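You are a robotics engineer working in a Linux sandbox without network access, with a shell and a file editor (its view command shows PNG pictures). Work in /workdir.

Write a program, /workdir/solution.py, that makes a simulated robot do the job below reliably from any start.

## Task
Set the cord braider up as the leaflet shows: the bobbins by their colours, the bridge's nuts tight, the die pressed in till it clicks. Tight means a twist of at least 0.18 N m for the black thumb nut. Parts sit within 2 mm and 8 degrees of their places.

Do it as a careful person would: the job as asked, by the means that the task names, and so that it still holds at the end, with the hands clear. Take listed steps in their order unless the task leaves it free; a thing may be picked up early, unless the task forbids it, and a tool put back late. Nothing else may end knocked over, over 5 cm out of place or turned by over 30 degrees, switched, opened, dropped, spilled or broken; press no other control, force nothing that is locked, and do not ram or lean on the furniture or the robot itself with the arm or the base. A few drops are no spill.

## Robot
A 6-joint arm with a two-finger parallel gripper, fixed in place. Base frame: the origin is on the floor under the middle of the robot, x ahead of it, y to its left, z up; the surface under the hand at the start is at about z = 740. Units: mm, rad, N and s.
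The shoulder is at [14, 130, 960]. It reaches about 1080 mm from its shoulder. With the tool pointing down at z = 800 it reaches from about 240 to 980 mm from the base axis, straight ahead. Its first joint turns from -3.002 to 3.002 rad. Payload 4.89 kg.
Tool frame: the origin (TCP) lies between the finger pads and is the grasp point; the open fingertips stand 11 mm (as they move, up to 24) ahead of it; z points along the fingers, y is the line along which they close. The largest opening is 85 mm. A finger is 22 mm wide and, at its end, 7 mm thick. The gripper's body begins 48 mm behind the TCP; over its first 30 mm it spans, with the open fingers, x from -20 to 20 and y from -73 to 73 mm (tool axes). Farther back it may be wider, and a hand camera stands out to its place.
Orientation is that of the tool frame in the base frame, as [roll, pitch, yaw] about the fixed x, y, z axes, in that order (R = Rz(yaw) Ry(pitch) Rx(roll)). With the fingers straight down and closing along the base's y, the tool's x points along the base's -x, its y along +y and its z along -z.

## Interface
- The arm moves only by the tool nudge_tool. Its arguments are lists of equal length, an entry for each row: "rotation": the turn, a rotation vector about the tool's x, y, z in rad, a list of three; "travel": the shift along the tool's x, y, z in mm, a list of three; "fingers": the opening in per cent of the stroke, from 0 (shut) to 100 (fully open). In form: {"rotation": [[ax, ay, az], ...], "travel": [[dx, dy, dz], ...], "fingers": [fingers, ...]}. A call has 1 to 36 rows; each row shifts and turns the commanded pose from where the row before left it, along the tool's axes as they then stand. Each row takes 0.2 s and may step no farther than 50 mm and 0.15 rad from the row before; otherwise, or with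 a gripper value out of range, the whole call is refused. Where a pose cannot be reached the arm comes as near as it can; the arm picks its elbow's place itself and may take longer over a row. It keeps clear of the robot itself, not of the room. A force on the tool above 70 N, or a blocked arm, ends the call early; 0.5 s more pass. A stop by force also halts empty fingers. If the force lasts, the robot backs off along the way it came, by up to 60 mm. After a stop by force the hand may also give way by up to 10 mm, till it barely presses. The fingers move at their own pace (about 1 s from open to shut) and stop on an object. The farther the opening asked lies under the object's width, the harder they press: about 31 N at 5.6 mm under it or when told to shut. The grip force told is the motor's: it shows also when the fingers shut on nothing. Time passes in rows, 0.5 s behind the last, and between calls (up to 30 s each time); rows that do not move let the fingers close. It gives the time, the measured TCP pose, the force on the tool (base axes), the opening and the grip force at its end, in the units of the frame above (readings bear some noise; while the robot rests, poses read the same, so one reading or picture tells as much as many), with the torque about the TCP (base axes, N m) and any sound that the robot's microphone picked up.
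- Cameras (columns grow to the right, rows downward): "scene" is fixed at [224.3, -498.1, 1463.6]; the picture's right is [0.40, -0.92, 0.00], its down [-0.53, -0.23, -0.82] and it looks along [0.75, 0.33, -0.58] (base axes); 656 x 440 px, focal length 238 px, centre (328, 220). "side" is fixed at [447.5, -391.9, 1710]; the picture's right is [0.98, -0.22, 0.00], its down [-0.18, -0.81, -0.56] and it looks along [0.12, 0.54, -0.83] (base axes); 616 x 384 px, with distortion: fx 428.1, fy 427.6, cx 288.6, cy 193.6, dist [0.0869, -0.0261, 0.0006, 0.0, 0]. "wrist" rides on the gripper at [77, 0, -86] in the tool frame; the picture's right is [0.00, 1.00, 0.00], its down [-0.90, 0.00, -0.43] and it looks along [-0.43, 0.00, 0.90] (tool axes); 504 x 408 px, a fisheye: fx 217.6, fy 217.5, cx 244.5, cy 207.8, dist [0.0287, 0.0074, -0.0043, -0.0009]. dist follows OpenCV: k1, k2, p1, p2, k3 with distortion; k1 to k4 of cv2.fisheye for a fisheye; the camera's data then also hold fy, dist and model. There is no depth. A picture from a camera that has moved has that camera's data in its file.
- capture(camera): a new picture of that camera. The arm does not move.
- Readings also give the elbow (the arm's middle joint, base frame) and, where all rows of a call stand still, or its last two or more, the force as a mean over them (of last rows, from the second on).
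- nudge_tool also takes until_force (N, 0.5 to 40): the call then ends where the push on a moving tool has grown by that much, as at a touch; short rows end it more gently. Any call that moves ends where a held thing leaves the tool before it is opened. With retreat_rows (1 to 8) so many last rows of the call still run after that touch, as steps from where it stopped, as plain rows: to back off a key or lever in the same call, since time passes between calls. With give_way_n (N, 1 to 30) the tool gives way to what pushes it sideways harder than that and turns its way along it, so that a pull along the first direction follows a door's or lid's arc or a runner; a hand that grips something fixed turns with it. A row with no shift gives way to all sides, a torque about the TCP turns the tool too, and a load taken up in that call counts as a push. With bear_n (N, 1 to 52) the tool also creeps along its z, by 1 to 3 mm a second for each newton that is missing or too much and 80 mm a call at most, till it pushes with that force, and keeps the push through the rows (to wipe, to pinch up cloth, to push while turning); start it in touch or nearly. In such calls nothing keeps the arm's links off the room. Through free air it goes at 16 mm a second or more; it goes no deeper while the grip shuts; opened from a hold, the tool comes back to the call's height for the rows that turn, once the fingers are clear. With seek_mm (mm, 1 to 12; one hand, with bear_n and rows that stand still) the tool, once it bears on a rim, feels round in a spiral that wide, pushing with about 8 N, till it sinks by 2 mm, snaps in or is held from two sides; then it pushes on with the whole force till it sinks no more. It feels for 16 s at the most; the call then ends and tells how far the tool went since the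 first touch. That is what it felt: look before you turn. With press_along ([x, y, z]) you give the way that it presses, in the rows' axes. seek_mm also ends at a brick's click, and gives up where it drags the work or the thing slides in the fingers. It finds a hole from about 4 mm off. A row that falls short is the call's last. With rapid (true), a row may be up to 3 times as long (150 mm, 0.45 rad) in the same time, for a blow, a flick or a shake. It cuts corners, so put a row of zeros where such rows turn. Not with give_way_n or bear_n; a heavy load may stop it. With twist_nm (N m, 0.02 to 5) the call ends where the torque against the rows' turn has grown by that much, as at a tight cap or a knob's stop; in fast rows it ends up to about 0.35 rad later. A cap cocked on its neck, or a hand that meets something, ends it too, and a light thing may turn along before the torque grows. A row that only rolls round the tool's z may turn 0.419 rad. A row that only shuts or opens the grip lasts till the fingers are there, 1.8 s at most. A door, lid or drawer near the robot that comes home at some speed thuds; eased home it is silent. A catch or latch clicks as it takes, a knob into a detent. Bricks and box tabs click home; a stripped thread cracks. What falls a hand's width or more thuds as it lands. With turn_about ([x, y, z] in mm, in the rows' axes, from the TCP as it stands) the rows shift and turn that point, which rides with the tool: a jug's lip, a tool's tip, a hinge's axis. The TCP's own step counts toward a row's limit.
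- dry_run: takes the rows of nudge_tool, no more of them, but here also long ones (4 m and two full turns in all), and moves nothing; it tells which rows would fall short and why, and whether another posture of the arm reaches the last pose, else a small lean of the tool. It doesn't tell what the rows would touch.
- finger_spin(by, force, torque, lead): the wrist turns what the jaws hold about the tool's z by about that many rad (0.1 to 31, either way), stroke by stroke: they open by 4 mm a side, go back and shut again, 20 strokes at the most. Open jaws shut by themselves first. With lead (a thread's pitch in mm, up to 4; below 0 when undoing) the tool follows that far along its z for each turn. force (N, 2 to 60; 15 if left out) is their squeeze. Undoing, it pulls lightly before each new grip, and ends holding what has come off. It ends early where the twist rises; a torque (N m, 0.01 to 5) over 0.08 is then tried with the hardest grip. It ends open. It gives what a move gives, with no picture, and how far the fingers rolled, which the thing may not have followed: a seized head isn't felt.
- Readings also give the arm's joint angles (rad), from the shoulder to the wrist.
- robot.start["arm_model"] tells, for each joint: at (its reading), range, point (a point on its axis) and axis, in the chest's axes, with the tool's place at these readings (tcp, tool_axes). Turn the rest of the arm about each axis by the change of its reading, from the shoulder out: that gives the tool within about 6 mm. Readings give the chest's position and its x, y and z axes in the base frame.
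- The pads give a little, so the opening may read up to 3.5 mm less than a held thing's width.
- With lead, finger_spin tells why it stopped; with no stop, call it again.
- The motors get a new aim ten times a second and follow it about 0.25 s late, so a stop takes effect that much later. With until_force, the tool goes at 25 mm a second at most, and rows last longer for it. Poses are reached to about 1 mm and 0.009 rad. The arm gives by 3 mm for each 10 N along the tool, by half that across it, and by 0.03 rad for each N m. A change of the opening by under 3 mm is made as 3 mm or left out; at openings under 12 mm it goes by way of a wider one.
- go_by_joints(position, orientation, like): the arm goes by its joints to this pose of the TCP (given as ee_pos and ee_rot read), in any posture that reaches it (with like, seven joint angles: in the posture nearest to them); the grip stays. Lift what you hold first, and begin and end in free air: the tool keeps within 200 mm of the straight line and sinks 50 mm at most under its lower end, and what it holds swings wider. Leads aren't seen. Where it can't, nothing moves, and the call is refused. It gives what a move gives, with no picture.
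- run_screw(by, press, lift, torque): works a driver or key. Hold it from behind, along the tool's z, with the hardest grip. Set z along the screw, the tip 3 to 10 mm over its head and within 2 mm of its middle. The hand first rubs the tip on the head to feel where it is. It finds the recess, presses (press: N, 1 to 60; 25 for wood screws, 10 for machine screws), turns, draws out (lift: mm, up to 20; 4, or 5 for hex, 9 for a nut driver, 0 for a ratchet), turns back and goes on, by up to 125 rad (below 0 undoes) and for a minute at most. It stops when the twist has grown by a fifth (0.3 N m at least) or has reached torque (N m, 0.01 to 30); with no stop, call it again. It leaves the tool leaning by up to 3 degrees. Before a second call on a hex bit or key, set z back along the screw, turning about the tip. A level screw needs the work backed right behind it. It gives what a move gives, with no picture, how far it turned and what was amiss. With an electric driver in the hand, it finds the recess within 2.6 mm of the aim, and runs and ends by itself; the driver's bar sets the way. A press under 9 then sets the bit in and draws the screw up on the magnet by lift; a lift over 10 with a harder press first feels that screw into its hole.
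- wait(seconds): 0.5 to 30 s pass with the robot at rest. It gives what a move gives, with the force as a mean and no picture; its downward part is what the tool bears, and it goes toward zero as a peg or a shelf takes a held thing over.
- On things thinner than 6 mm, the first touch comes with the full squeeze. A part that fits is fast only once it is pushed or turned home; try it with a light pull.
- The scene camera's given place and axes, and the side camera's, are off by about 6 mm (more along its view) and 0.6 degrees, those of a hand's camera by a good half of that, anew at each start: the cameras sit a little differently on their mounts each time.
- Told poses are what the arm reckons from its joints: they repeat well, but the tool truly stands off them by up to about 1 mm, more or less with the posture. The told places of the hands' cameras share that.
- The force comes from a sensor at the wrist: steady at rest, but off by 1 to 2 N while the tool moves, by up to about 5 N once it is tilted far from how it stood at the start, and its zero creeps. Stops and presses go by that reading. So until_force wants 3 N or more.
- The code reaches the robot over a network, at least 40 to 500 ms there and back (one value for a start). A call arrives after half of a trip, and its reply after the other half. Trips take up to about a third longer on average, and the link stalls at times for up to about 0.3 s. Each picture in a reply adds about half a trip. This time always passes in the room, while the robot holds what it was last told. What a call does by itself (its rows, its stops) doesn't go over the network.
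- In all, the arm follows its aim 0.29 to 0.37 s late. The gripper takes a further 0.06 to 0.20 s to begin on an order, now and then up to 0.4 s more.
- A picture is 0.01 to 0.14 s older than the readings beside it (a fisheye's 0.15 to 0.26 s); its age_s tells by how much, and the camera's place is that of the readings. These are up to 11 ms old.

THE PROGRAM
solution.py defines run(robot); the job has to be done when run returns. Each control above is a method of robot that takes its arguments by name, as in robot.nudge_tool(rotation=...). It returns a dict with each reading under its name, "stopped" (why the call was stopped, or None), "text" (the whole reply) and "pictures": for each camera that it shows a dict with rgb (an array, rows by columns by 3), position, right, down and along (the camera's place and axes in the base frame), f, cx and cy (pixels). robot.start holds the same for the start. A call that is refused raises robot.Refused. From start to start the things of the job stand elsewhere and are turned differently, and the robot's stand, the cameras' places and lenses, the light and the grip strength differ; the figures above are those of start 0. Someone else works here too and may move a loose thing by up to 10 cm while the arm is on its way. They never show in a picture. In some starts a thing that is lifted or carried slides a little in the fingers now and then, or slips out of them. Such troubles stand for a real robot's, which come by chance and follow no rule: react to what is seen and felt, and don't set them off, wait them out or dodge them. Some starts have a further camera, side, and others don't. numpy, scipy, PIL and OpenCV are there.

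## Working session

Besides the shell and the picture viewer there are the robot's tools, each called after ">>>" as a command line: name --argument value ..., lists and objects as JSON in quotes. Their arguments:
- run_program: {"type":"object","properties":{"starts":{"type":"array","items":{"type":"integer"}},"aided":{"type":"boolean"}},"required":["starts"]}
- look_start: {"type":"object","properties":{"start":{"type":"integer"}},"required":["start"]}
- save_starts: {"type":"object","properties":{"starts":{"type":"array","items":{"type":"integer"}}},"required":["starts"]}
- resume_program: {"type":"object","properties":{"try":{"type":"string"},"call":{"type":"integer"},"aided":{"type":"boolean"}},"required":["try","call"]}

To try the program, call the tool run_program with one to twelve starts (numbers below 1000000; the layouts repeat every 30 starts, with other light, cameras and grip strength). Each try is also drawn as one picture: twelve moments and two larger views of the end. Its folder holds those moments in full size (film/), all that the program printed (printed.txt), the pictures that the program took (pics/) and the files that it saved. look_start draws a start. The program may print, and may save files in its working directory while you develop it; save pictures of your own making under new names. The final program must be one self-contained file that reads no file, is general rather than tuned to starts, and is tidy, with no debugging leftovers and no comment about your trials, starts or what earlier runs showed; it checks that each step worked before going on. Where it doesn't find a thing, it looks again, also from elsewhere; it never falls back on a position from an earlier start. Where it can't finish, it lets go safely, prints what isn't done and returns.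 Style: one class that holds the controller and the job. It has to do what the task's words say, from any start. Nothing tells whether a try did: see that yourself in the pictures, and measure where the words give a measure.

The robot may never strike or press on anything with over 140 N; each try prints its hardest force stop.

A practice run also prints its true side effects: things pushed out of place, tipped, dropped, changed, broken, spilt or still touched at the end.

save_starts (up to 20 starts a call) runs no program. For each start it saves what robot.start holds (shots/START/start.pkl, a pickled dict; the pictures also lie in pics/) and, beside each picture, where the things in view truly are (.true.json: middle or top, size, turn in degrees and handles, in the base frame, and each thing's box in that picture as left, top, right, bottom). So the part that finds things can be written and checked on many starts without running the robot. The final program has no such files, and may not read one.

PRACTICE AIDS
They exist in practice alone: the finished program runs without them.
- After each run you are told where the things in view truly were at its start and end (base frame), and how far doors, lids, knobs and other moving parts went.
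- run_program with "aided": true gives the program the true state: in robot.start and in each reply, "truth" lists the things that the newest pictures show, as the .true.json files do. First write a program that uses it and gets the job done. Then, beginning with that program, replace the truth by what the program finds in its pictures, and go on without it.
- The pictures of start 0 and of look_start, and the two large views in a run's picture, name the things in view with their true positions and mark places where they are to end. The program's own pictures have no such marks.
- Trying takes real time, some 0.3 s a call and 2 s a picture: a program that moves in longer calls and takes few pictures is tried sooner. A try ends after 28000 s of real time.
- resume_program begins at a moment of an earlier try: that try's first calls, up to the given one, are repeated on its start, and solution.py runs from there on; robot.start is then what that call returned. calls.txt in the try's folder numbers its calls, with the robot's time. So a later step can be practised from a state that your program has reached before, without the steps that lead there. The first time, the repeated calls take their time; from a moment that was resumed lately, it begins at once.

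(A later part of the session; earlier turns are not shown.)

```bash
cd /workdir && ls && cat mk.sh && wc -l a_head.py b_job.py && cat a_head.py
```

```text
__pycache__
a_head.py
b_job.py
ba0.py
c0.py
cal.py
calib.pkl
calib2.pkl
col.py
core.py
dev.py
lib.py
main.py
mk.sh
o1.txt
o2.txt
off.py
p0.npy
pics
runs
shots
show.py
show2.py
solution.py
start0
t0.py
t1.py
t2.py
t3.py
t4.py
t5.py
t6.py
t7.py
t8.py
t9.py
tl.py
v
vis.py
#!/bin/bash
cd /workdir; cat a_head.py b_job.py > core.py
if [ "$1" = final ]; then cp core.py solution.py; else cat core.py dev.py > solution.py; fi
python -m py_compile solution.py
  642 a_head.py
  682 b_job.py
 1324 total
"""Sets the cord braider up as its leaflet shows: bobbins, bridge, thumb nuts, die.

Lengths are in mm and poses are 4 x 4 matrices in the robot's base frame. The bench frame has its
origin on the floor under the braider's middle, x toward the leaflet and y to the left.
"""
import itertools
import math
from types import SimpleNamespace as Record

import cv2
import numpy as np
from scipy.optimize import least_squares, linear_sum_assignment
from scipy.spatial.transform import Rotation

X, Y, Z = np.eye(3)
DOWN = np.diag([-1.0, 1.0, -1.0])

# The braider and its bench.
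TABLE, BASE_TOP, DISC, CARRIER_TOP, SPINDLE_TOP = 740.0, 776.0, 780.0, 792.0, 852.0
SHOULDER, STUD_TOP, POST_Y, SPINDLE_RING = 890.0, 912.0, 120.0, 74.0
WALL_Y, NEIGHBOUR_Y, BRIDGE_REST = 372.0, -350.0, 762.0
LEAFLET_LEAN = math.radians(62)
COLOURS = ('scarlet', 'ivory', 'navy', 'lemon')
RESTING_TILTS = dict({colour: (0, 90) for colour in COLOURS}, nut=(0, 40, 90), die=(0, 50, 90))

# Hue as (log red/green, log green/blue) against the grey table, and how far it may stray.
HUES = dict(scarlet=(1.35, -.05, .55, .25), ivory=(.055, .095, .06, .06), navy=(-.08, -.48, .2, .25),
            lemon=(.14, 1.3, .2, .55), bridge=(1.05, .48, .35, .25), wood=(.18, .32, .1, .13),
            green=(-.22, .06, .12, .1), nut=(0, 0, .12, .14), die=(.03, .04, .06, .08),
            paper=(.04, .07, .06, .07))


# ---------------------------------------------------------------- geometry

def turn(vector):
    """Rotation matrices of rotation vectors."""
    vector = np.asarray(vector, float)
    return Rotation.from_rotvec(vector.reshape(-1, 3)).as_matrix().reshape(vector.shape + (3,))


def frame(position=(0, 0, 0), axes=np.eye(3)):
    """Poses from positions and rotation matrices; both may be stacks."""
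    position, axes = np.asarray(position, float), np.asarray(axes, float)
    pose = np.zeros(np.broadcast_shapes(position.shape[:-1], axes.shape[:-2]) + (4, 4))
    pose[..., :3, :3], pose[..., :3, 3], pose[..., 3, 3] = axes, position, 1
    return pose


def shifted(pose, by):
    return frame(pose[..., :3, 3] + by, pose[..., :3, :3])


def carry(pose, points):
    """Points given in a pose's frame, in the outer frame."""
    return np.asarray(points, float) @ np.swapaxes(pose[..., :3, :3], -1, -2) + (
        pose[:3, 3] if pose.ndim == 2 else pose[..., None, :3, 3])


def unit(vector):
    return vector / (np.linalg.norm(vector, axis=-1, keepdims=True) + 1e-9)


def lean_of(axis):
    """The rotation vector that leans the vertical over to the given axis."""
    return unit(np.cross(Z, axis) + 1e-7 * X) * np.arccos(np.clip(axis[..., 2:], -1, 1))


def tilt_of(pose):
    """Degrees between a pose's z and the vertical."""
    return np.degrees(np.arccos(np.clip(pose[..., 2, 2], -1, 1)))


def lattice(*ranges):
    """All combinations of the given values, one in each row."""
    return np.stack(np.meshgrid(*ranges, indexing='ij'), -1).reshape(-1, len(ranges)).astype(float)


def apart(a, b):
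    return float(np.linalg.norm(a[:3, 3] - b[:3, 3]))


# ---------------------------------------------------------------- shapes
# An edge sample holds: point, tangent times length, the normals of its two faces, outward direction.

def circle(radius, z, face, count, hole=False, x=0.0):
    angle = np.arange(count) * 2 * math.pi / count
    radial = np.c_[np.cos(angle), np.sin(angle), 0 * angle]
    flat = np.tile(face * Z, (count, 1))
    step = np.cross(Z, radial) * 2 * math.pi * radius / count
    sides = (flat, -radial) if hole else (radial, radial + flat)
    return np.stack([radial * radius + [x, 0, z], step, flat, *sides], 1)


def box_edges(size, spacing):
    half, rows = np.array(size) / 2, []
    for along, a, b in ((X, Y, Z), (Y, Z, X), (Z, X, Y)):
        length = 2 * half @ along
        count = math.ceil(length / spacing) + 2 if length > 10 else 0
        for i, j, k in itertools.product(range(count), (-1, 1), (-1, 1)):
            point = along * length * ((i + .5) / count - .5) + (j * a + k * b) * half
            rows.append([point, along * length / count, j * a, k * b, j * a + k * b])
    return np.array(rows)


def turned_shape(steps, bore, rim):
    """A turned part of cylinders (radius, low end, high end), the one it is held by first."""
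    low, high = min(s[1] for s in steps), max(s[2] for s in steps)
    edges = [circle(rim, high, 1, 24), circle(rim, steps[0][1], -1, 24),
             circle(bore, high, 1, 10, True), circle(bore, low, -1, 10, True)]
    edges += [circle(r, a, -1, 14) for r, a, _ in steps[1:]]
    walls = [(r, a + (b - a) * (i + .5) / n, (b - a) / n, side) for r, a, b in steps
             for n in [2 + int((b - a) / 8)] for i in range(n) for side in (-1, 1)]
    return Record(edges=np.concatenate(edges), walls=np.array(walls), steps=steps, radius=rim,
                  low=low, high=high)


def flat_shape(size, spacing, holes=()):
    edges = [box_edges(size, spacing)]
    edges += [circle(r, face * size[2] / 2, face, 12, True, x) for x, r in holes for face in (1, -1)]
    return Record(edges=np.concatenate(edges), walls=None, size=size, low=-size[2] / 2, high=size[2] / 2)


BOBBIN = turned_shape([(14, -28, 28)], 4.5, 15)
SHAPES = dict(
    {colour: BOBBIN for colour in COLOURS},
    nut=turned_shape([(13, -2, 7), (7, -7, -2)], 3.5, 13),
    die=turned_shape([(11, -3, 9), (6, -9, -3)], 2.5, 11),
    bridge=flat_shape((264, 24, 8), 12, [(-POST_Y, 3.8), (0, 6), (POST_Y, 3.8)]),
    bobbin_board=flat_shape((255, 116, 8), 20),
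    bridge_board=flat_shape((280, 100, 8), 20),
    leaflet=flat_shape((300, 420, .5), 20),
    plan=flat_shape((69, 84, .1), 8, [(0, 32)]))
PAINT = dict(bobbin_board='wood', bridge_board='wood', leaflet='paper', plan='green')


def reach_down(kind, poses):
    """How far a turned part's lowest point lies under its middle."""
    shape, up = SHAPES[kind], poses[..., 2, 2]
    side = np.sqrt(np.maximum(1 - up ** 2, 0))
    steps = [(shape.radius, *shape.steps[0][1:])] + shape.steps[1:]
    return np.max([r * side - z * up for r, *ends in steps for z in ends], 0)


def fingertip(opening):
    """How far the fingertips stand ahead of the TCP."""
    return 24 - 13.5 * (max(opening - 15, 0) / 70) ** 2


def hand_boxes(opening):
    """The gripper as boxes (lowest corner, highest corner) in the tool frame."""
    tip, pad = fingertip(opening), opening / 2
    links = 66 + 8 * (opening / 85) ** 3
    half = np.array([[(-11, pad, tip - 38), (11, pad + 7, tip)],
                     [(-11, pad + 7, tip - 38), (11, pad + 13, tip - 6)],
                     [(-14, pad, tip - 60), (14, pad + 31, tip - 38)],
                     [(-20, 0, -105), (20, links, tip - 58)]])
    return np.concatenate([half, np.sort(half * [1, -1, 1], 1)])


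# ---------------------------------------------------------------- pictures

def lens(view, rays):
    """Pixels of rays given in the camera's axes."""
    x, y, z = np.moveaxis(rays, -1, 0)
    r = np.sqrt(x * x + y * y) + 1e-6
    k = view.dist
    if view.fisheye:
        t = np.arctan2(r, z)
        t2 = np.minimum(t * t, 2.5)
        gain = t * (1 + t2 * (k[0] + t2 * (k[1] + t2 * (k[2] + t2 * k[3])))) / r
    else:
        z = np.maximum(z, .2 * r)
        t2 = np.minimum((r / z) ** 2, 1.2)
        gain = (1 + t2 * (k[0] + t2 * k[1])) / z
    return np.stack([view.cx + view.f * gain * x, view.cy + view.fy * gain * y], -1).astype(np.float32)


def project(view, points):
    return lens(view, (points - view.pose[:3, 3]) @ view.pose[:3, :3])


def sample(image, pixels):
    """The image's values at pixels of shape (rows, columns, 2); zero outside it."""
    return cv2.remap(image, pixels, None, cv2.INTER_LINEAR)


def make_view(picture):
    pose = frame(picture['position'], np.c_[picture['right'], picture['down'], picture['along']])
    rgb = np.asarray(picture['rgb'], np.float32)
    return Record(rgb=rgb, told=pose, pose=pose, f=picture['f'], fy=picture.get('fy', picture['f']),
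                  cx=picture['cx'], cy=picture['cy'], fisheye=picture.get('model') == 'fisheye',
                  dist=[float(k) for k in picture.get('dist', [0] * 4)],
                  clear=np.ones(rgb.shape[:2], np.float32), layers={})


def mask_hand(view, tool, opening):
    """Marks what lies outside the fisheye's circle or behind the gripper."""
    lit = cv2.morphologyEx((view.rgb.max(2) > 12).astype(np.uint8), cv2.MORPH_OPEN, np.ones((3, 3)))
    clear = np.zeros_like(lit)
    cv2.fillConvexPoly(clear, cv2.convexHull(cv2.findNonZero(lit)), 1)
    clear = cv2.erode(clear, np.ones((13, 13)), borderValue=0)
    for low, high in hand_boxes(opening):
        corners = lattice(*np.linspace(low - .7, high + .7, 4).T)
        outline = cv2.convexHull(project(view, carry(tool, corners)).round().astype(np.int32))
        cv2.fillConvexPoly(clear, outline, 0)
    view.clear = clear.astype(np.float32)


def balance(view):
    """The picture in units of the table's grey, and its brightness against the surroundings."""
    if 'grey' not in view.layers:
        logs = np.log(view.rgb[(view.clear > 0) & (view.rgb.min(2) > 45)][::7] + 4)
        hues = logs - logs.mean(1, keepdims=True)
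        cast = np.median(hues, 0) if getattr(view, 'cast', None) is None else view.cast
        for width in (.08, .04, .03):
            plain = np.abs(hues - cast).max(1) < width
            cast = np.median(hues[plain], 0) if plain.any() else cast
        level = np.median(logs[plain].mean(1)) if plain.any() else logs.mean()
        grey = ((view.rgb + 4) / np.exp(cast + level)).astype(np.float32)
        light = np.where(view.clear > 0, grey[..., :2].mean(2), 1)
        around = cv2.medianBlur(np.clip(light[::2, ::2] * 100, 1, 255).astype(np.uint8), 41)
        view.layers['grey'] = grey
        view.layers['light'] = np.log(light * 100 / cv2.resize(around, light.shape[::-1]))
    return view.layers['grey'], view.layers['light']


def likeness(view, paint):
    """For each pixel, from 0 to 1, how much it looks like the given paint."""
    if paint not in view.layers:
        grey, light = balance(view)
        logs = np.log(cv2.GaussianBlur(grey, (0, 0), .8))
        rg, gb, rg_width, gb_width = HUES[paint]
        off = (((logs[..., 0] - logs[..., 1] - rg) / rg_width) ** 2
               + ((logs[..., 1] - logs[..., 2] - gb) / gb_width) ** 2)
        like = 1 / (1 + off ** 2)
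        if paint == 'nut':
            like *= np.clip((-light - .2) / .3, 0, 1)
        if paint == 'die':
            like *= np.clip((light + .02) / .2, 0, 1)
        view.layers[paint] = (like * view.clear).astype(np.float32)
    return view.layers[paint]


def outline(shape, eye):
    """Edge points seen from eyes (in the shape's frame): sight lines, normals, lengths, silhouette flags."""
    edges = np.broadcast_to(shape.edges, (len(eye),) + shape.edges.shape)
    if shape.walls is not None:
        radius, z, length, side = shape.walls.T
        spread = np.arccos(np.minimum(radius / (np.hypot(eye[:, :1], eye[:, 1:2]) + 1e-6), 1))
        angle = np.arctan2(eye[:, 1:2], eye[:, :1]) + side * spread
        radial = np.stack([np.cos(angle), np.sin(angle), 0 * angle], -1)
        toward = np.broadcast_to(eye[:, None], radial.shape)
        walls = [radial * radius[:, None] + np.outer(z, Z), 0 * radial + np.outer(length, Z),
                 toward, -toward, radial]
        edges = np.concatenate([edges, np.stack(walls, 2)], 1)
    point, step, face_a, face_b, outward = np.moveaxis(edges.astype(np.float32), 2, 0)
    sight = unit(point - eye[:, None].astype(np.float32))
    a, b = np.einsum('nki,nki->nk', sight, face_a) < 0, np.einsum('nki,nki->nk', sight, face_b) < 0
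    seen = a | b
    if shape.walls is not None:
        under = shape.steps[0][1] - point[..., 2]
        hit = point[..., :2] + sight[..., :2] * (under / np.minimum(sight[..., 2], -1e-3))[..., None]
        seen &= ~((under > .1) & (np.hypot(hit[..., 0], hit[..., 1]) < shape.radius))
    normal = np.cross(step, sight)
    length = np.linalg.norm(normal, axis=-1)
    normal *= (np.sign(np.einsum('nki,nki->nk', normal, outward)) / (length + 1e-6))[..., None]
    hole = np.einsum('nki,nki->nk', face_a, face_b) > .9
    return sight, normal, length * seen, (a != b) | hole


def evidence(view, kind, poses, width):
    """For each pose, the outline's length in view and how much of it the picture bears out."""
    axes = poses[:, :3, :3]
    eye = np.einsum('nji,nj->ni', axes, view.pose[:3, 3] - poses[:, :3, 3])
    sight, normal, length, silhouette = outline(SHAPES[kind], eye)
    pixels = max(1, round(width * view.f / np.linalg.norm(eye[0])))
    key = PAINT.get(kind, kind), pixels
    if key not in view.layers:
        stack = np.dstack([balance(view)[0], likeness(view, key[0])])
        view.layers[key] = cv2.GaussianBlur(stack, (0, 0), .55 * pixels)
    to_camera = (np.swapaxes(axes, 1, 2) @ view.pose[:3, :3]).astype(np.float32)
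    sight, normal = sight @ to_camera, normal @ to_camera * (pixels / view.f)
    inner, outer = lens(view, sight - normal), lens(view, sight + normal)
    length = length * sample(view.clear, inner) * sample(view.clear, outer)
    inner, outer = sample(view.layers[key], inner), sample(view.layers[key], outer)
    contrast = np.linalg.norm(inner[..., :3] - outer[..., :3], axis=-1)
    edge = contrast / (contrast + .2)
    paint = np.where(silhouette, inner[..., 3] - outer[..., 3], (inner[..., 3] + outer[..., 3] - 2) / 4)
    return length.sum(1), (length * (edge + .5 * paint)).sum(1)


def merit(views, kind, poses, width):
    total = 0
    for view in views:
        length, borne = evidence(view, kind, poses, width)
        total = total + borne - .58 * length
    return total


def support(views, kind, pose):
    """How well the pictures bear one pose out: about 0.1 for nothing there, over 0.4 for a match."""
    length, borne = np.sum([evidence(view, kind, pose[None], .5) for view in views], 0)[:, 0]
    return float(borne / (length + 20))


def freedom(shifts=(), turns=()):
    """The ways in which a fit may move a pose; each vector's length is the first spread."""
    return np.array([np.r_[s, 0, 0, 0] for s in shifts] + [np.r_[0, 0, 0, t] for t in turns], float)


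def refine(views, kind, pose, ways, widths=(3, 1.5, .5)):
    """Moves a pose along the given ways till its outline fits the pictures; gives it with its merit."""
    random = np.random.default_rng(0)
    mean, spread = np.zeros(len(ways)), np.eye(len(ways))

    def poses_at(amounts):
        twist = amounts @ ways
< truncated lines 365-418 >
...es(kind):
    """Leans that cover all ways in which a turned part can lie."""
    leans = [np.zeros(3)]
    for tilt in np.radians(np.arange(22.5, 91 if kind in COLOURS else 181, 22.5)):
        count = max(1, round(14 * math.sin(tilt)))
        leans += [tilt * turn(Z * 2 * math.pi * i / count) @ X for i in range(count)]
    return turn(leans)


def fit_part(views, kind, near):
    """Pose of a turned part whose middle lies within about 8 mm of a point."""
    size = 5.0 if kind in COLOURS else 3.0
    places = near + size * lattice((-1, 0, 1), (-1, 0, 1), (-1, 0, 1))
    poses = frame(places[None], axis_choices(kind)[:, None])
    poses[..., 2, 3] = np.maximum(poses[..., 2, 3], TABLE + reach_down(kind, poses))
    merits = merit(views, kind, poses.reshape(-1, 4, 4), .8 * size).reshape(poses.shape[:2])
    seeds = poses[np.arange(len(poses)), merits.argmax(1)]
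    best = refine(views, kind, seeds[0], freedom(.6 * size * np.eye(3)))
    length = sum(evidence(view, kind, best[0][None], .5)[0][0] for view in views)
    best, tried = (best[0], best[1] + .02 * length), []
    for seed in seeds[np.argsort(-merits.max(1))]:
        if len(tried) < 3 and all(seed[:3, 2] @ axis < .8 for axis in tried):
            tried.append(seed[:3, 2])
            fit = refine(views, kind, seed, freedom(.5 * size * np.eye(3), .17 * seed[:3, :2].T))
            if fit[1] > best[1] and fit[0][2, 3] - reach_down(kind, fit[0]) > TABLE - 4:
                best = fit
    return shifted(best[0], Z * max(TABLE + reach_down(kind, best[0]) - best[0][2, 3], 0))


def edge_places(image, pixels, normals, reach, is_line=False):
    """Where along each normal the picture steps down, or shows a dark line; and which ones are clear."""
    steps = np.arange(-reach - 2, reach + 2.01, .25)
    cut = cv2.remap(image, (pixels[:, None] + steps[:, None] * normals[:, None]).astype(np.float32),
                    None, cv2.INTER_CUBIC)
    line = 2 * (np.minimum(cut[:, 2:-14], cut[:, 14:-2]) - cut[:, 8:-8])
    strength = np.where(np.reshape(is_line, (-1, 1)), line, cut[:, 5:-11] - cut[:, 11:-5])
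    top = np.clip(strength.argmax(1), 1, strength.shape[1] - 2)
    a, b, c = (strength[np.arange(len(top)), top + i] for i in (-1, 0, 1))
    offset = steps[8:-8][top] + .25 * np.clip((a - c) / (2 * (a - 2 * b + c) - 1e-9), -1, 1)
    return pixels + offset[:, None] * normals, (b > 12) & (b >= a) & (b >= c)


def trace(view, image, marks, pose, reach):
    """Measures marks (points, tangents, darker sides, line flags), given in a pose, in a picture."""
    points, tangents, darker, is_line = marks
    pixels, along, aside = (project(view, carry(pose, points + d)) for d in (0, tangents, darker))
    normals = unit(along - pixels)[:, ::-1] * [-1, 1]
    normals *= np.sign(((aside - pixels) * normals).sum(1))[:, None]
    places, good = edge_places(image, pixels, normals, reach, is_line)
    return points[good], places[good], normals[good]


def disc_marks():
    """The rim of the braider's disc and the crests of its two wavy tracks."""
    angles = np.radians(np.arange(0, 360, 2.0))
    crests = angles[abs(np.cos(4 * angles)) > .8]

    def points(ahead):
        a, c = angles + ahead, crests + ahead
        radius = np.r_[105 + 0 * a, SPINDLE_RING + 20 * np.cos(4 * c), SPINDLE_RING - 20 * np.cos(4 * c)]
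        return radius[:, None] * np.c_[np.cos(np.r_[a, c, c]), np.sin(np.r_[a, c, c]), 0 * radius]

    here = points(0)
    return here, unit(points(1e-3) - here), unit(here), np.arange(len(here)) >= len(angles)


def pad_marks():
    """Three edges of each rubber pad of the open gripper, in the tool frame."""
    lines = [((-11, 42.8, -22), (-11, 42.8, 5), Y), ((-8, 42.8, 10.6), (8, 42.8, 10.6), -Z),
             ((11, 44.35, -22), (11, 44.35, 6), -Y)]
    rows = np.array([[point * side, unit(np.subtract(b, a)) * side, darker * side]
                     for a, b, darker in lines for side in ([1, 1, 1], [1, -1, 1])
                     for point in np.linspace(a, b, 10)])
    return rows[:, 0], rows[:, 1], rows[:, 2], np.zeros(len(rows), bool)


def lock_disc(view, disc, reach, degrees):
    """Score and pose of the disc's pattern near a guessed pose."""
    pitch = 1.5
    outer, inner = int((115 + reach) / pitch), int(112 / pitch)
    cells = np.arange(-outer, outer + 1) * pitch
    pixels = project(view, carry(disc, lattice(cells, cells, [0]))).reshape(len(cells), -1, 2)
    image = cv2.remap(np.log(view.rgb.mean(2) + 10), pixels, None, cv2.INTER_LINEAR,
                      borderMode=cv2.BORDER_REPLICATE)
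    image = np.clip(cv2.GaussianBlur(image, (0, 0), 3) - image, -.15, .3)
    cells = np.arange(-inner, inner + 1) * pitch
    radius, angle = np.hypot(cells[:, None], cells), np.arctan2(cells, cells[:, None])
    best = (-1.0, disc)
    for yaw in np.radians(np.arange(-degrees, degrees + .1, 2)):
        track = abs(abs(radius - SPINDLE_RING) - 20 * abs(np.cos(4 * (angle - yaw)))) < 2
        pattern = cv2.GaussianBlur((.6 * track + .3 * (radius > 105)).astype(np.float32), (0, 0), .8)
        scores = cv2.matchTemplate(image, pattern - cv2.GaussianBlur(pattern, (0, 0), 3), cv2.TM_CCOEFF_NORMED)
        cell = np.unravel_index(scores.argmax(), scores.shape)
        if scores[cell] > best[0]:
            best = float(scores[cell]), disc @ frame(np.r_[np.array(cell) - outer + inner, 0] * pitch, turn(Z * yaw))
    return best


def calibrate(views, disc):
    """Fits the disc's pose and the wrist camera's true seat; also gives the misfit in pixels."""
    marks, pads = disc_marks(), pad_marks()
    locks = [(view, *lock_disc(view, disc, 18, 2)) for view in views]
    locks = [lock for lock in locks if lock[1] > .55 * max(lock[1] for lock in locks)]
    used = [view for view, _, _ in locks]
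    traces = [trace(view, view.rgb[..., 0], marks, pose, 2.5) for view, _, pose in locks]
    hand = np.median([view.rgb[..., 1] for view in views], 0).astype(np.float32)
    pad_traces = []

    def unpack(x):
        mount = frame(x[4:7], turn(x[7:] / 200))
        for view in views:
            view.pose = view.told @ mount
        return disc @ frame(x[:3], turn(Z * x[3] / 100)), mount

    def misfit(x):
        pose = unpack(x)[0]
        sets = [(v, pose, t) for v, t in zip(used, traces)] + [(views[0], views[0].tool, t) for t in pad_traces]
        errors = [((project(view, carry(p, points)) - places) * normals).sum(1)
                  for view, p, (points, places, normals) in sets]
        return np.concatenate(errors + [x[4:] * .05, [pose[2, 3] - DISC]])

    def slopes(x):
        return np.stack([misfit(x + .1 * e) - misfit(x - .1 * e) for e in np.eye(10)], 1) / .2

    x = np.zeros(10)
    for reach in (2.5, 1.5, 1.25, 1.25):
        fit = least_squares(misfit, x, slopes, loss='soft_l1', f_scale=.25)
        x = fit.x
        pose, mount = unpack(x)
        traces = [trace(view, view.rgb[..., 0], marks, pose, reach) for view in used]
        pad_traces = [trace(views[0], hand, pads, views[0].tool, 2 * reach)] * 3
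    return pose, mount, float(np.median(abs(fit.fun))) if len(used) >= 4 else math.inf


# ---------------------------------------------------------------- arm and obstacles

def block(pose, low, high, is_round=False):
    low, high = np.array(low, float), np.array(high, float)
    return Record(pose=pose @ frame((low + high) / 2), half=(high - low) / 2, is_round=is_round)


def rod(pose, radius, low, high, x=0.0, y=0.0):
    return block(pose, (x - radius, y - radius, low), (x + radius, y + radius, high), True)


def solids_of(kind, pose):
    shape = SHAPES[kind]
    if shape.walls is None:
        return [block(pose, -np.array(shape.size) / 2, np.array(shape.size) / 2)]
    return [rod(pose, shape.radius, shape.low, shape.high)]


def gaps(centres, radii, solids, horizon=25.0):
    """For spheres of shape (poses, count), each pose's least gap to the solids, up to a horizon."""
    least = np.full(len(centres), horizon)
    low, high = centres.min(0) - radii[:, None], centres.max(0) + radii[:, None]
    for solid in solids:
        middle, extent = solid.pose[:3, 3], abs(solid.pose[:3, :3]) @ solid.half + horizon
        near = ((low < middle + extent) & (high > middle - extent)).all(1)
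        if near.any():
            x, y, z = np.moveaxis(abs((centres[:, near] - middle) @ solid.pose[:3, :3]), -1, 0)
            if solid.is_round:
                out = np.stack([np.hypot(x, y) - solid.half[0], z - solid.half[2]])
            else:
                out = np.stack([x, y, z]) - solid.half[:, None, None]
            gap = np.sqrt((np.maximum(out, 0) ** 2).sum(0)) + np.minimum(out.max(0), 0) - radii[near]
            least = np.minimum(least, gap.min(1))
    return least


def box_spheres(low, high, radius, margin):
    """Spheres (x, y, z, r) that fill a box, with its corners."""
    low, high = np.array(low, float), np.array(high, float)
    radius = min(radius, (high - low).min() / 2)
    counts = np.ceil((high - low - 2 * radius) / (1.6 * radius)).astype(int) + 1
    inner = lattice(*(np.linspace(a + radius, b - radius, n) for a, b, n in zip(low, high, counts)))
    corners = lattice(*zip(low, high))
    return np.r_[np.c_[inner, np.full(len(inner), radius + margin)], np.c_[corners, np.full(8, margin)]]


def hand_spheres(opening):
    """The gripper and its camera as spheres in the tool frame, each with its safety margin."""
    tip, pad = fingertip(opening), opening / 2
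    inner, outer = np.array([0, pad + 7.7, tip - 44.5]), np.array([0, pad + 25.7, tip - 51])
    swing = math.asin(37 / 57.5) - math.asin((pad - 5.5) / 57.5) - .12
    pivot = np.array([0, 30.6, -84])
    knuckle = pivot + 31.7 * np.array([0, math.cos(swing), math.sin(swing)])
    links = [((0, 13.2, -78), inner, 20), (inner, outer, 14), (outer, knuckle, 14), (knuckle, pivot, 14)]
    half = np.concatenate(
        [box_spheres(*box, 3.5, .5) for box in hand_boxes(opening)[:2]]
        + [np.c_[np.linspace(a, b, 7) + x * X, np.full(7, 9.0)] for a, b, width in links
           for x in np.linspace(6 - width, width - 6, width // 5)])
    return np.concatenate([half, half * (1, -1, 1, 1), box_spheres((-20, -30, -85), (20, 30, -50), 14, 1),
                           box_spheres((-58, -18, -124), (-30, 18, -87), 14, 3),
                           box_spheres((30, -15, -120), (96, 15, -84), 15, 3),
                           [(0, 0, z, 45) for z in (-115, -135, -160, -185, -210, -235, -262)]])


def posture(tools, shoulder):
    """For tool poses: base and roll joint angles, spare reach, and spheres along wrist and forearm."""
    ahead = tools[:, :3, 2]
    wrist = tools[:, :3, 3] - 242 * ahead - shoulder
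    swing = np.arctan2(wrist[:, 1], wrist[:, 0]) - np.arcsin(134 / np.maximum(np.hypot(*wrist.T[:2]), 135))
    side = np.c_[-np.sin(swing), np.cos(swing), 0 * swing]
    offset = unit(np.cross(side, ahead))
    roll = np.arctan2((np.cross(offset, tools[:, :3, 0]) * ahead).sum(1), (offset * tools[:, :3, 0]).sum(1))
    end = wrist + 100 * offset - 134 * side
    span = np.linalg.norm(end, axis=1, keepdims=True)
    along = (425 ** 2 - 392 ** 2 + span ** 2) / (2 * span)
    elbow = unit(end) * along + np.cross(unit(end), side) * np.sqrt(np.maximum(425 ** 2 - along ** 2, 0))
    spare = np.minimum(814 - span[:, 0], (end * np.cross(side, Z)).sum(1) - 170)
    centres = [wrist + k * offset for k in (-12, 20, 50, 80, 112)] + [end + k * side for k in (105, 75, 45, 15, -15)]
    centres += [end + 7 * side + k * unit(elbow - end) for k in range(35, 390, 35)]
    return Record(swing=swing, roll=roll, spare=spare, centres=np.stack(centres, 1) + shoulder,
                  radii=np.r_[[46.0] * 19, 60, 60])


def between(start, goal, shoulder):
    """Tool poses, a row apart, from one pose to another, rolling the way that the wrist allows."""
    ends = np.array([start, goal])
    leans = lean_of(-ends[:, :3, 2])
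    level = turn(-leans) @ ends[:, :3, :3] @ DOWN
    yaws, arm = np.arctan2(level[:, 1, 0], level[:, 0, 0]), posture(ends, shoulder)
    wanted = (arm.swing[1] - arm.swing[0]) - (arm.roll[1] - arm.roll[0])
    yaw = wanted + (yaws[1] - yaws[0] - wanted + math.pi) % (2 * math.pi) - math.pi
    lean = leans[1] - leans[0]
    count = math.ceil(max(apart(start, goal) / 40, (np.linalg.norm(lean) + abs(yaw)) / .14, 1))
    share = np.arange(1, count + 1)[:, None] / count
    return frame(start[:3, 3] + share * (goal - start)[:3, 3],
                 turn(leans[0] + share * lean) @ turn(Z * (yaws[0] + share * yaw)) @ DOWN)


def backed(tools, distance):
    return shifted(tools, -distance * tools[..., :3, 2])


# Each family of grips gives: tool poses in the part's frame, their costs, the least tilt in degrees
# at which each can set the part down on the table, and the width between the fingers.

def side_grips(kind, step):
    """Grips across a turned part's axis."""
    shape, bobbin = SHAPES[kind], kind in COLOURS
    holds = ([(14, 10, 0), (14, 5, 1), (0, 10, 1.5), (0, 5, 2.5), (22, 6, 3)] if bobbin else
             [(sum(shape.steps[0][1:]) / 2, depth, cost) for depth, cost in ((6, 0), (4, 1), (2.5, 2), (1, 4))])
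    spins, pitches, which = lattice(np.arange(0, 360, 2 * step), np.arange(-180, 180, step), range(len(holds))).T
    heights, depths, costs = np.array(holds)[which.astype(int)].T
    axes = turn(np.outer(np.radians(spins), Z)) @ turn(np.outer(np.radians(pitches), Y)) @ DOWN
    ends = np.where(bobbin & (abs(pitches) > 90), -1, 1)
    grips = frame(np.outer(ends * heights, Z) + (depths - fingertip(2 * shape.radius))[:, None] * axes[:, :, 2], axes)
    pitches, tilts = np.where(ends < 0, 180 - abs(pitches), abs(pitches)), np.full(len(grips), math.inf)
    for tilt in RESTING_TILTS[kind][::-1]:
        lean, rest = np.radians(abs(pitches - tilt)), frame(axes=turn(Y * math.radians(tilt)))
        corner = reach_down(kind, rest) + heights * rest[2, 2] - depths * np.cos(lean) - 11 * np.sin(lean)
        tilts[(lean < math.radians(66 if bobbin else 53)) & (corner > 1.2)] = tilt
    return grips, costs + tilts / 5 + 10 * (tilts > 0) + (pitches / 35) ** 2, tilts, 2 * shape.radius


def end_grips():
    """Grips on a lying bobbin's two ends."""
    width = BOBBIN.high - BOBBIN.low
    spins, rolls, depths = lattice((0, math.pi), np.radians(np.arange(-180, 180, 5)), (9, 5)).T
    axes = turn(np.outer(rolls, Z)) @ turn(X * math.pi / 2) @ turn(np.outer(spins, Z))
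    return frame((depths - fingertip(width))[:, None] * axes[:, :, 2], axes), 1.0 * (depths < 6), 90 + 0 * spins, width


def bridge_grips():
    """Grips across the bridge's middle, best leaning so that the camera sees one end."""
    width = SHAPES['bridge'].size[1]
    spins, pitches, depths = lattice((0, math.pi), np.radians(np.arange(-45, 46, 2.5)), (6.5, 5, 3.5)).T
    axes = turn(np.outer(spins, Z)) @ turn(np.outer(pitches, Y)) @ DOWN
    grips = frame((depths - fingertip(width))[:, None] * axes[:, :, 2] - Z, axes)
    return grips, 5 * abs(pitches - .3) + (6.5 - depths) / 1.5, 0 * spins, width
```

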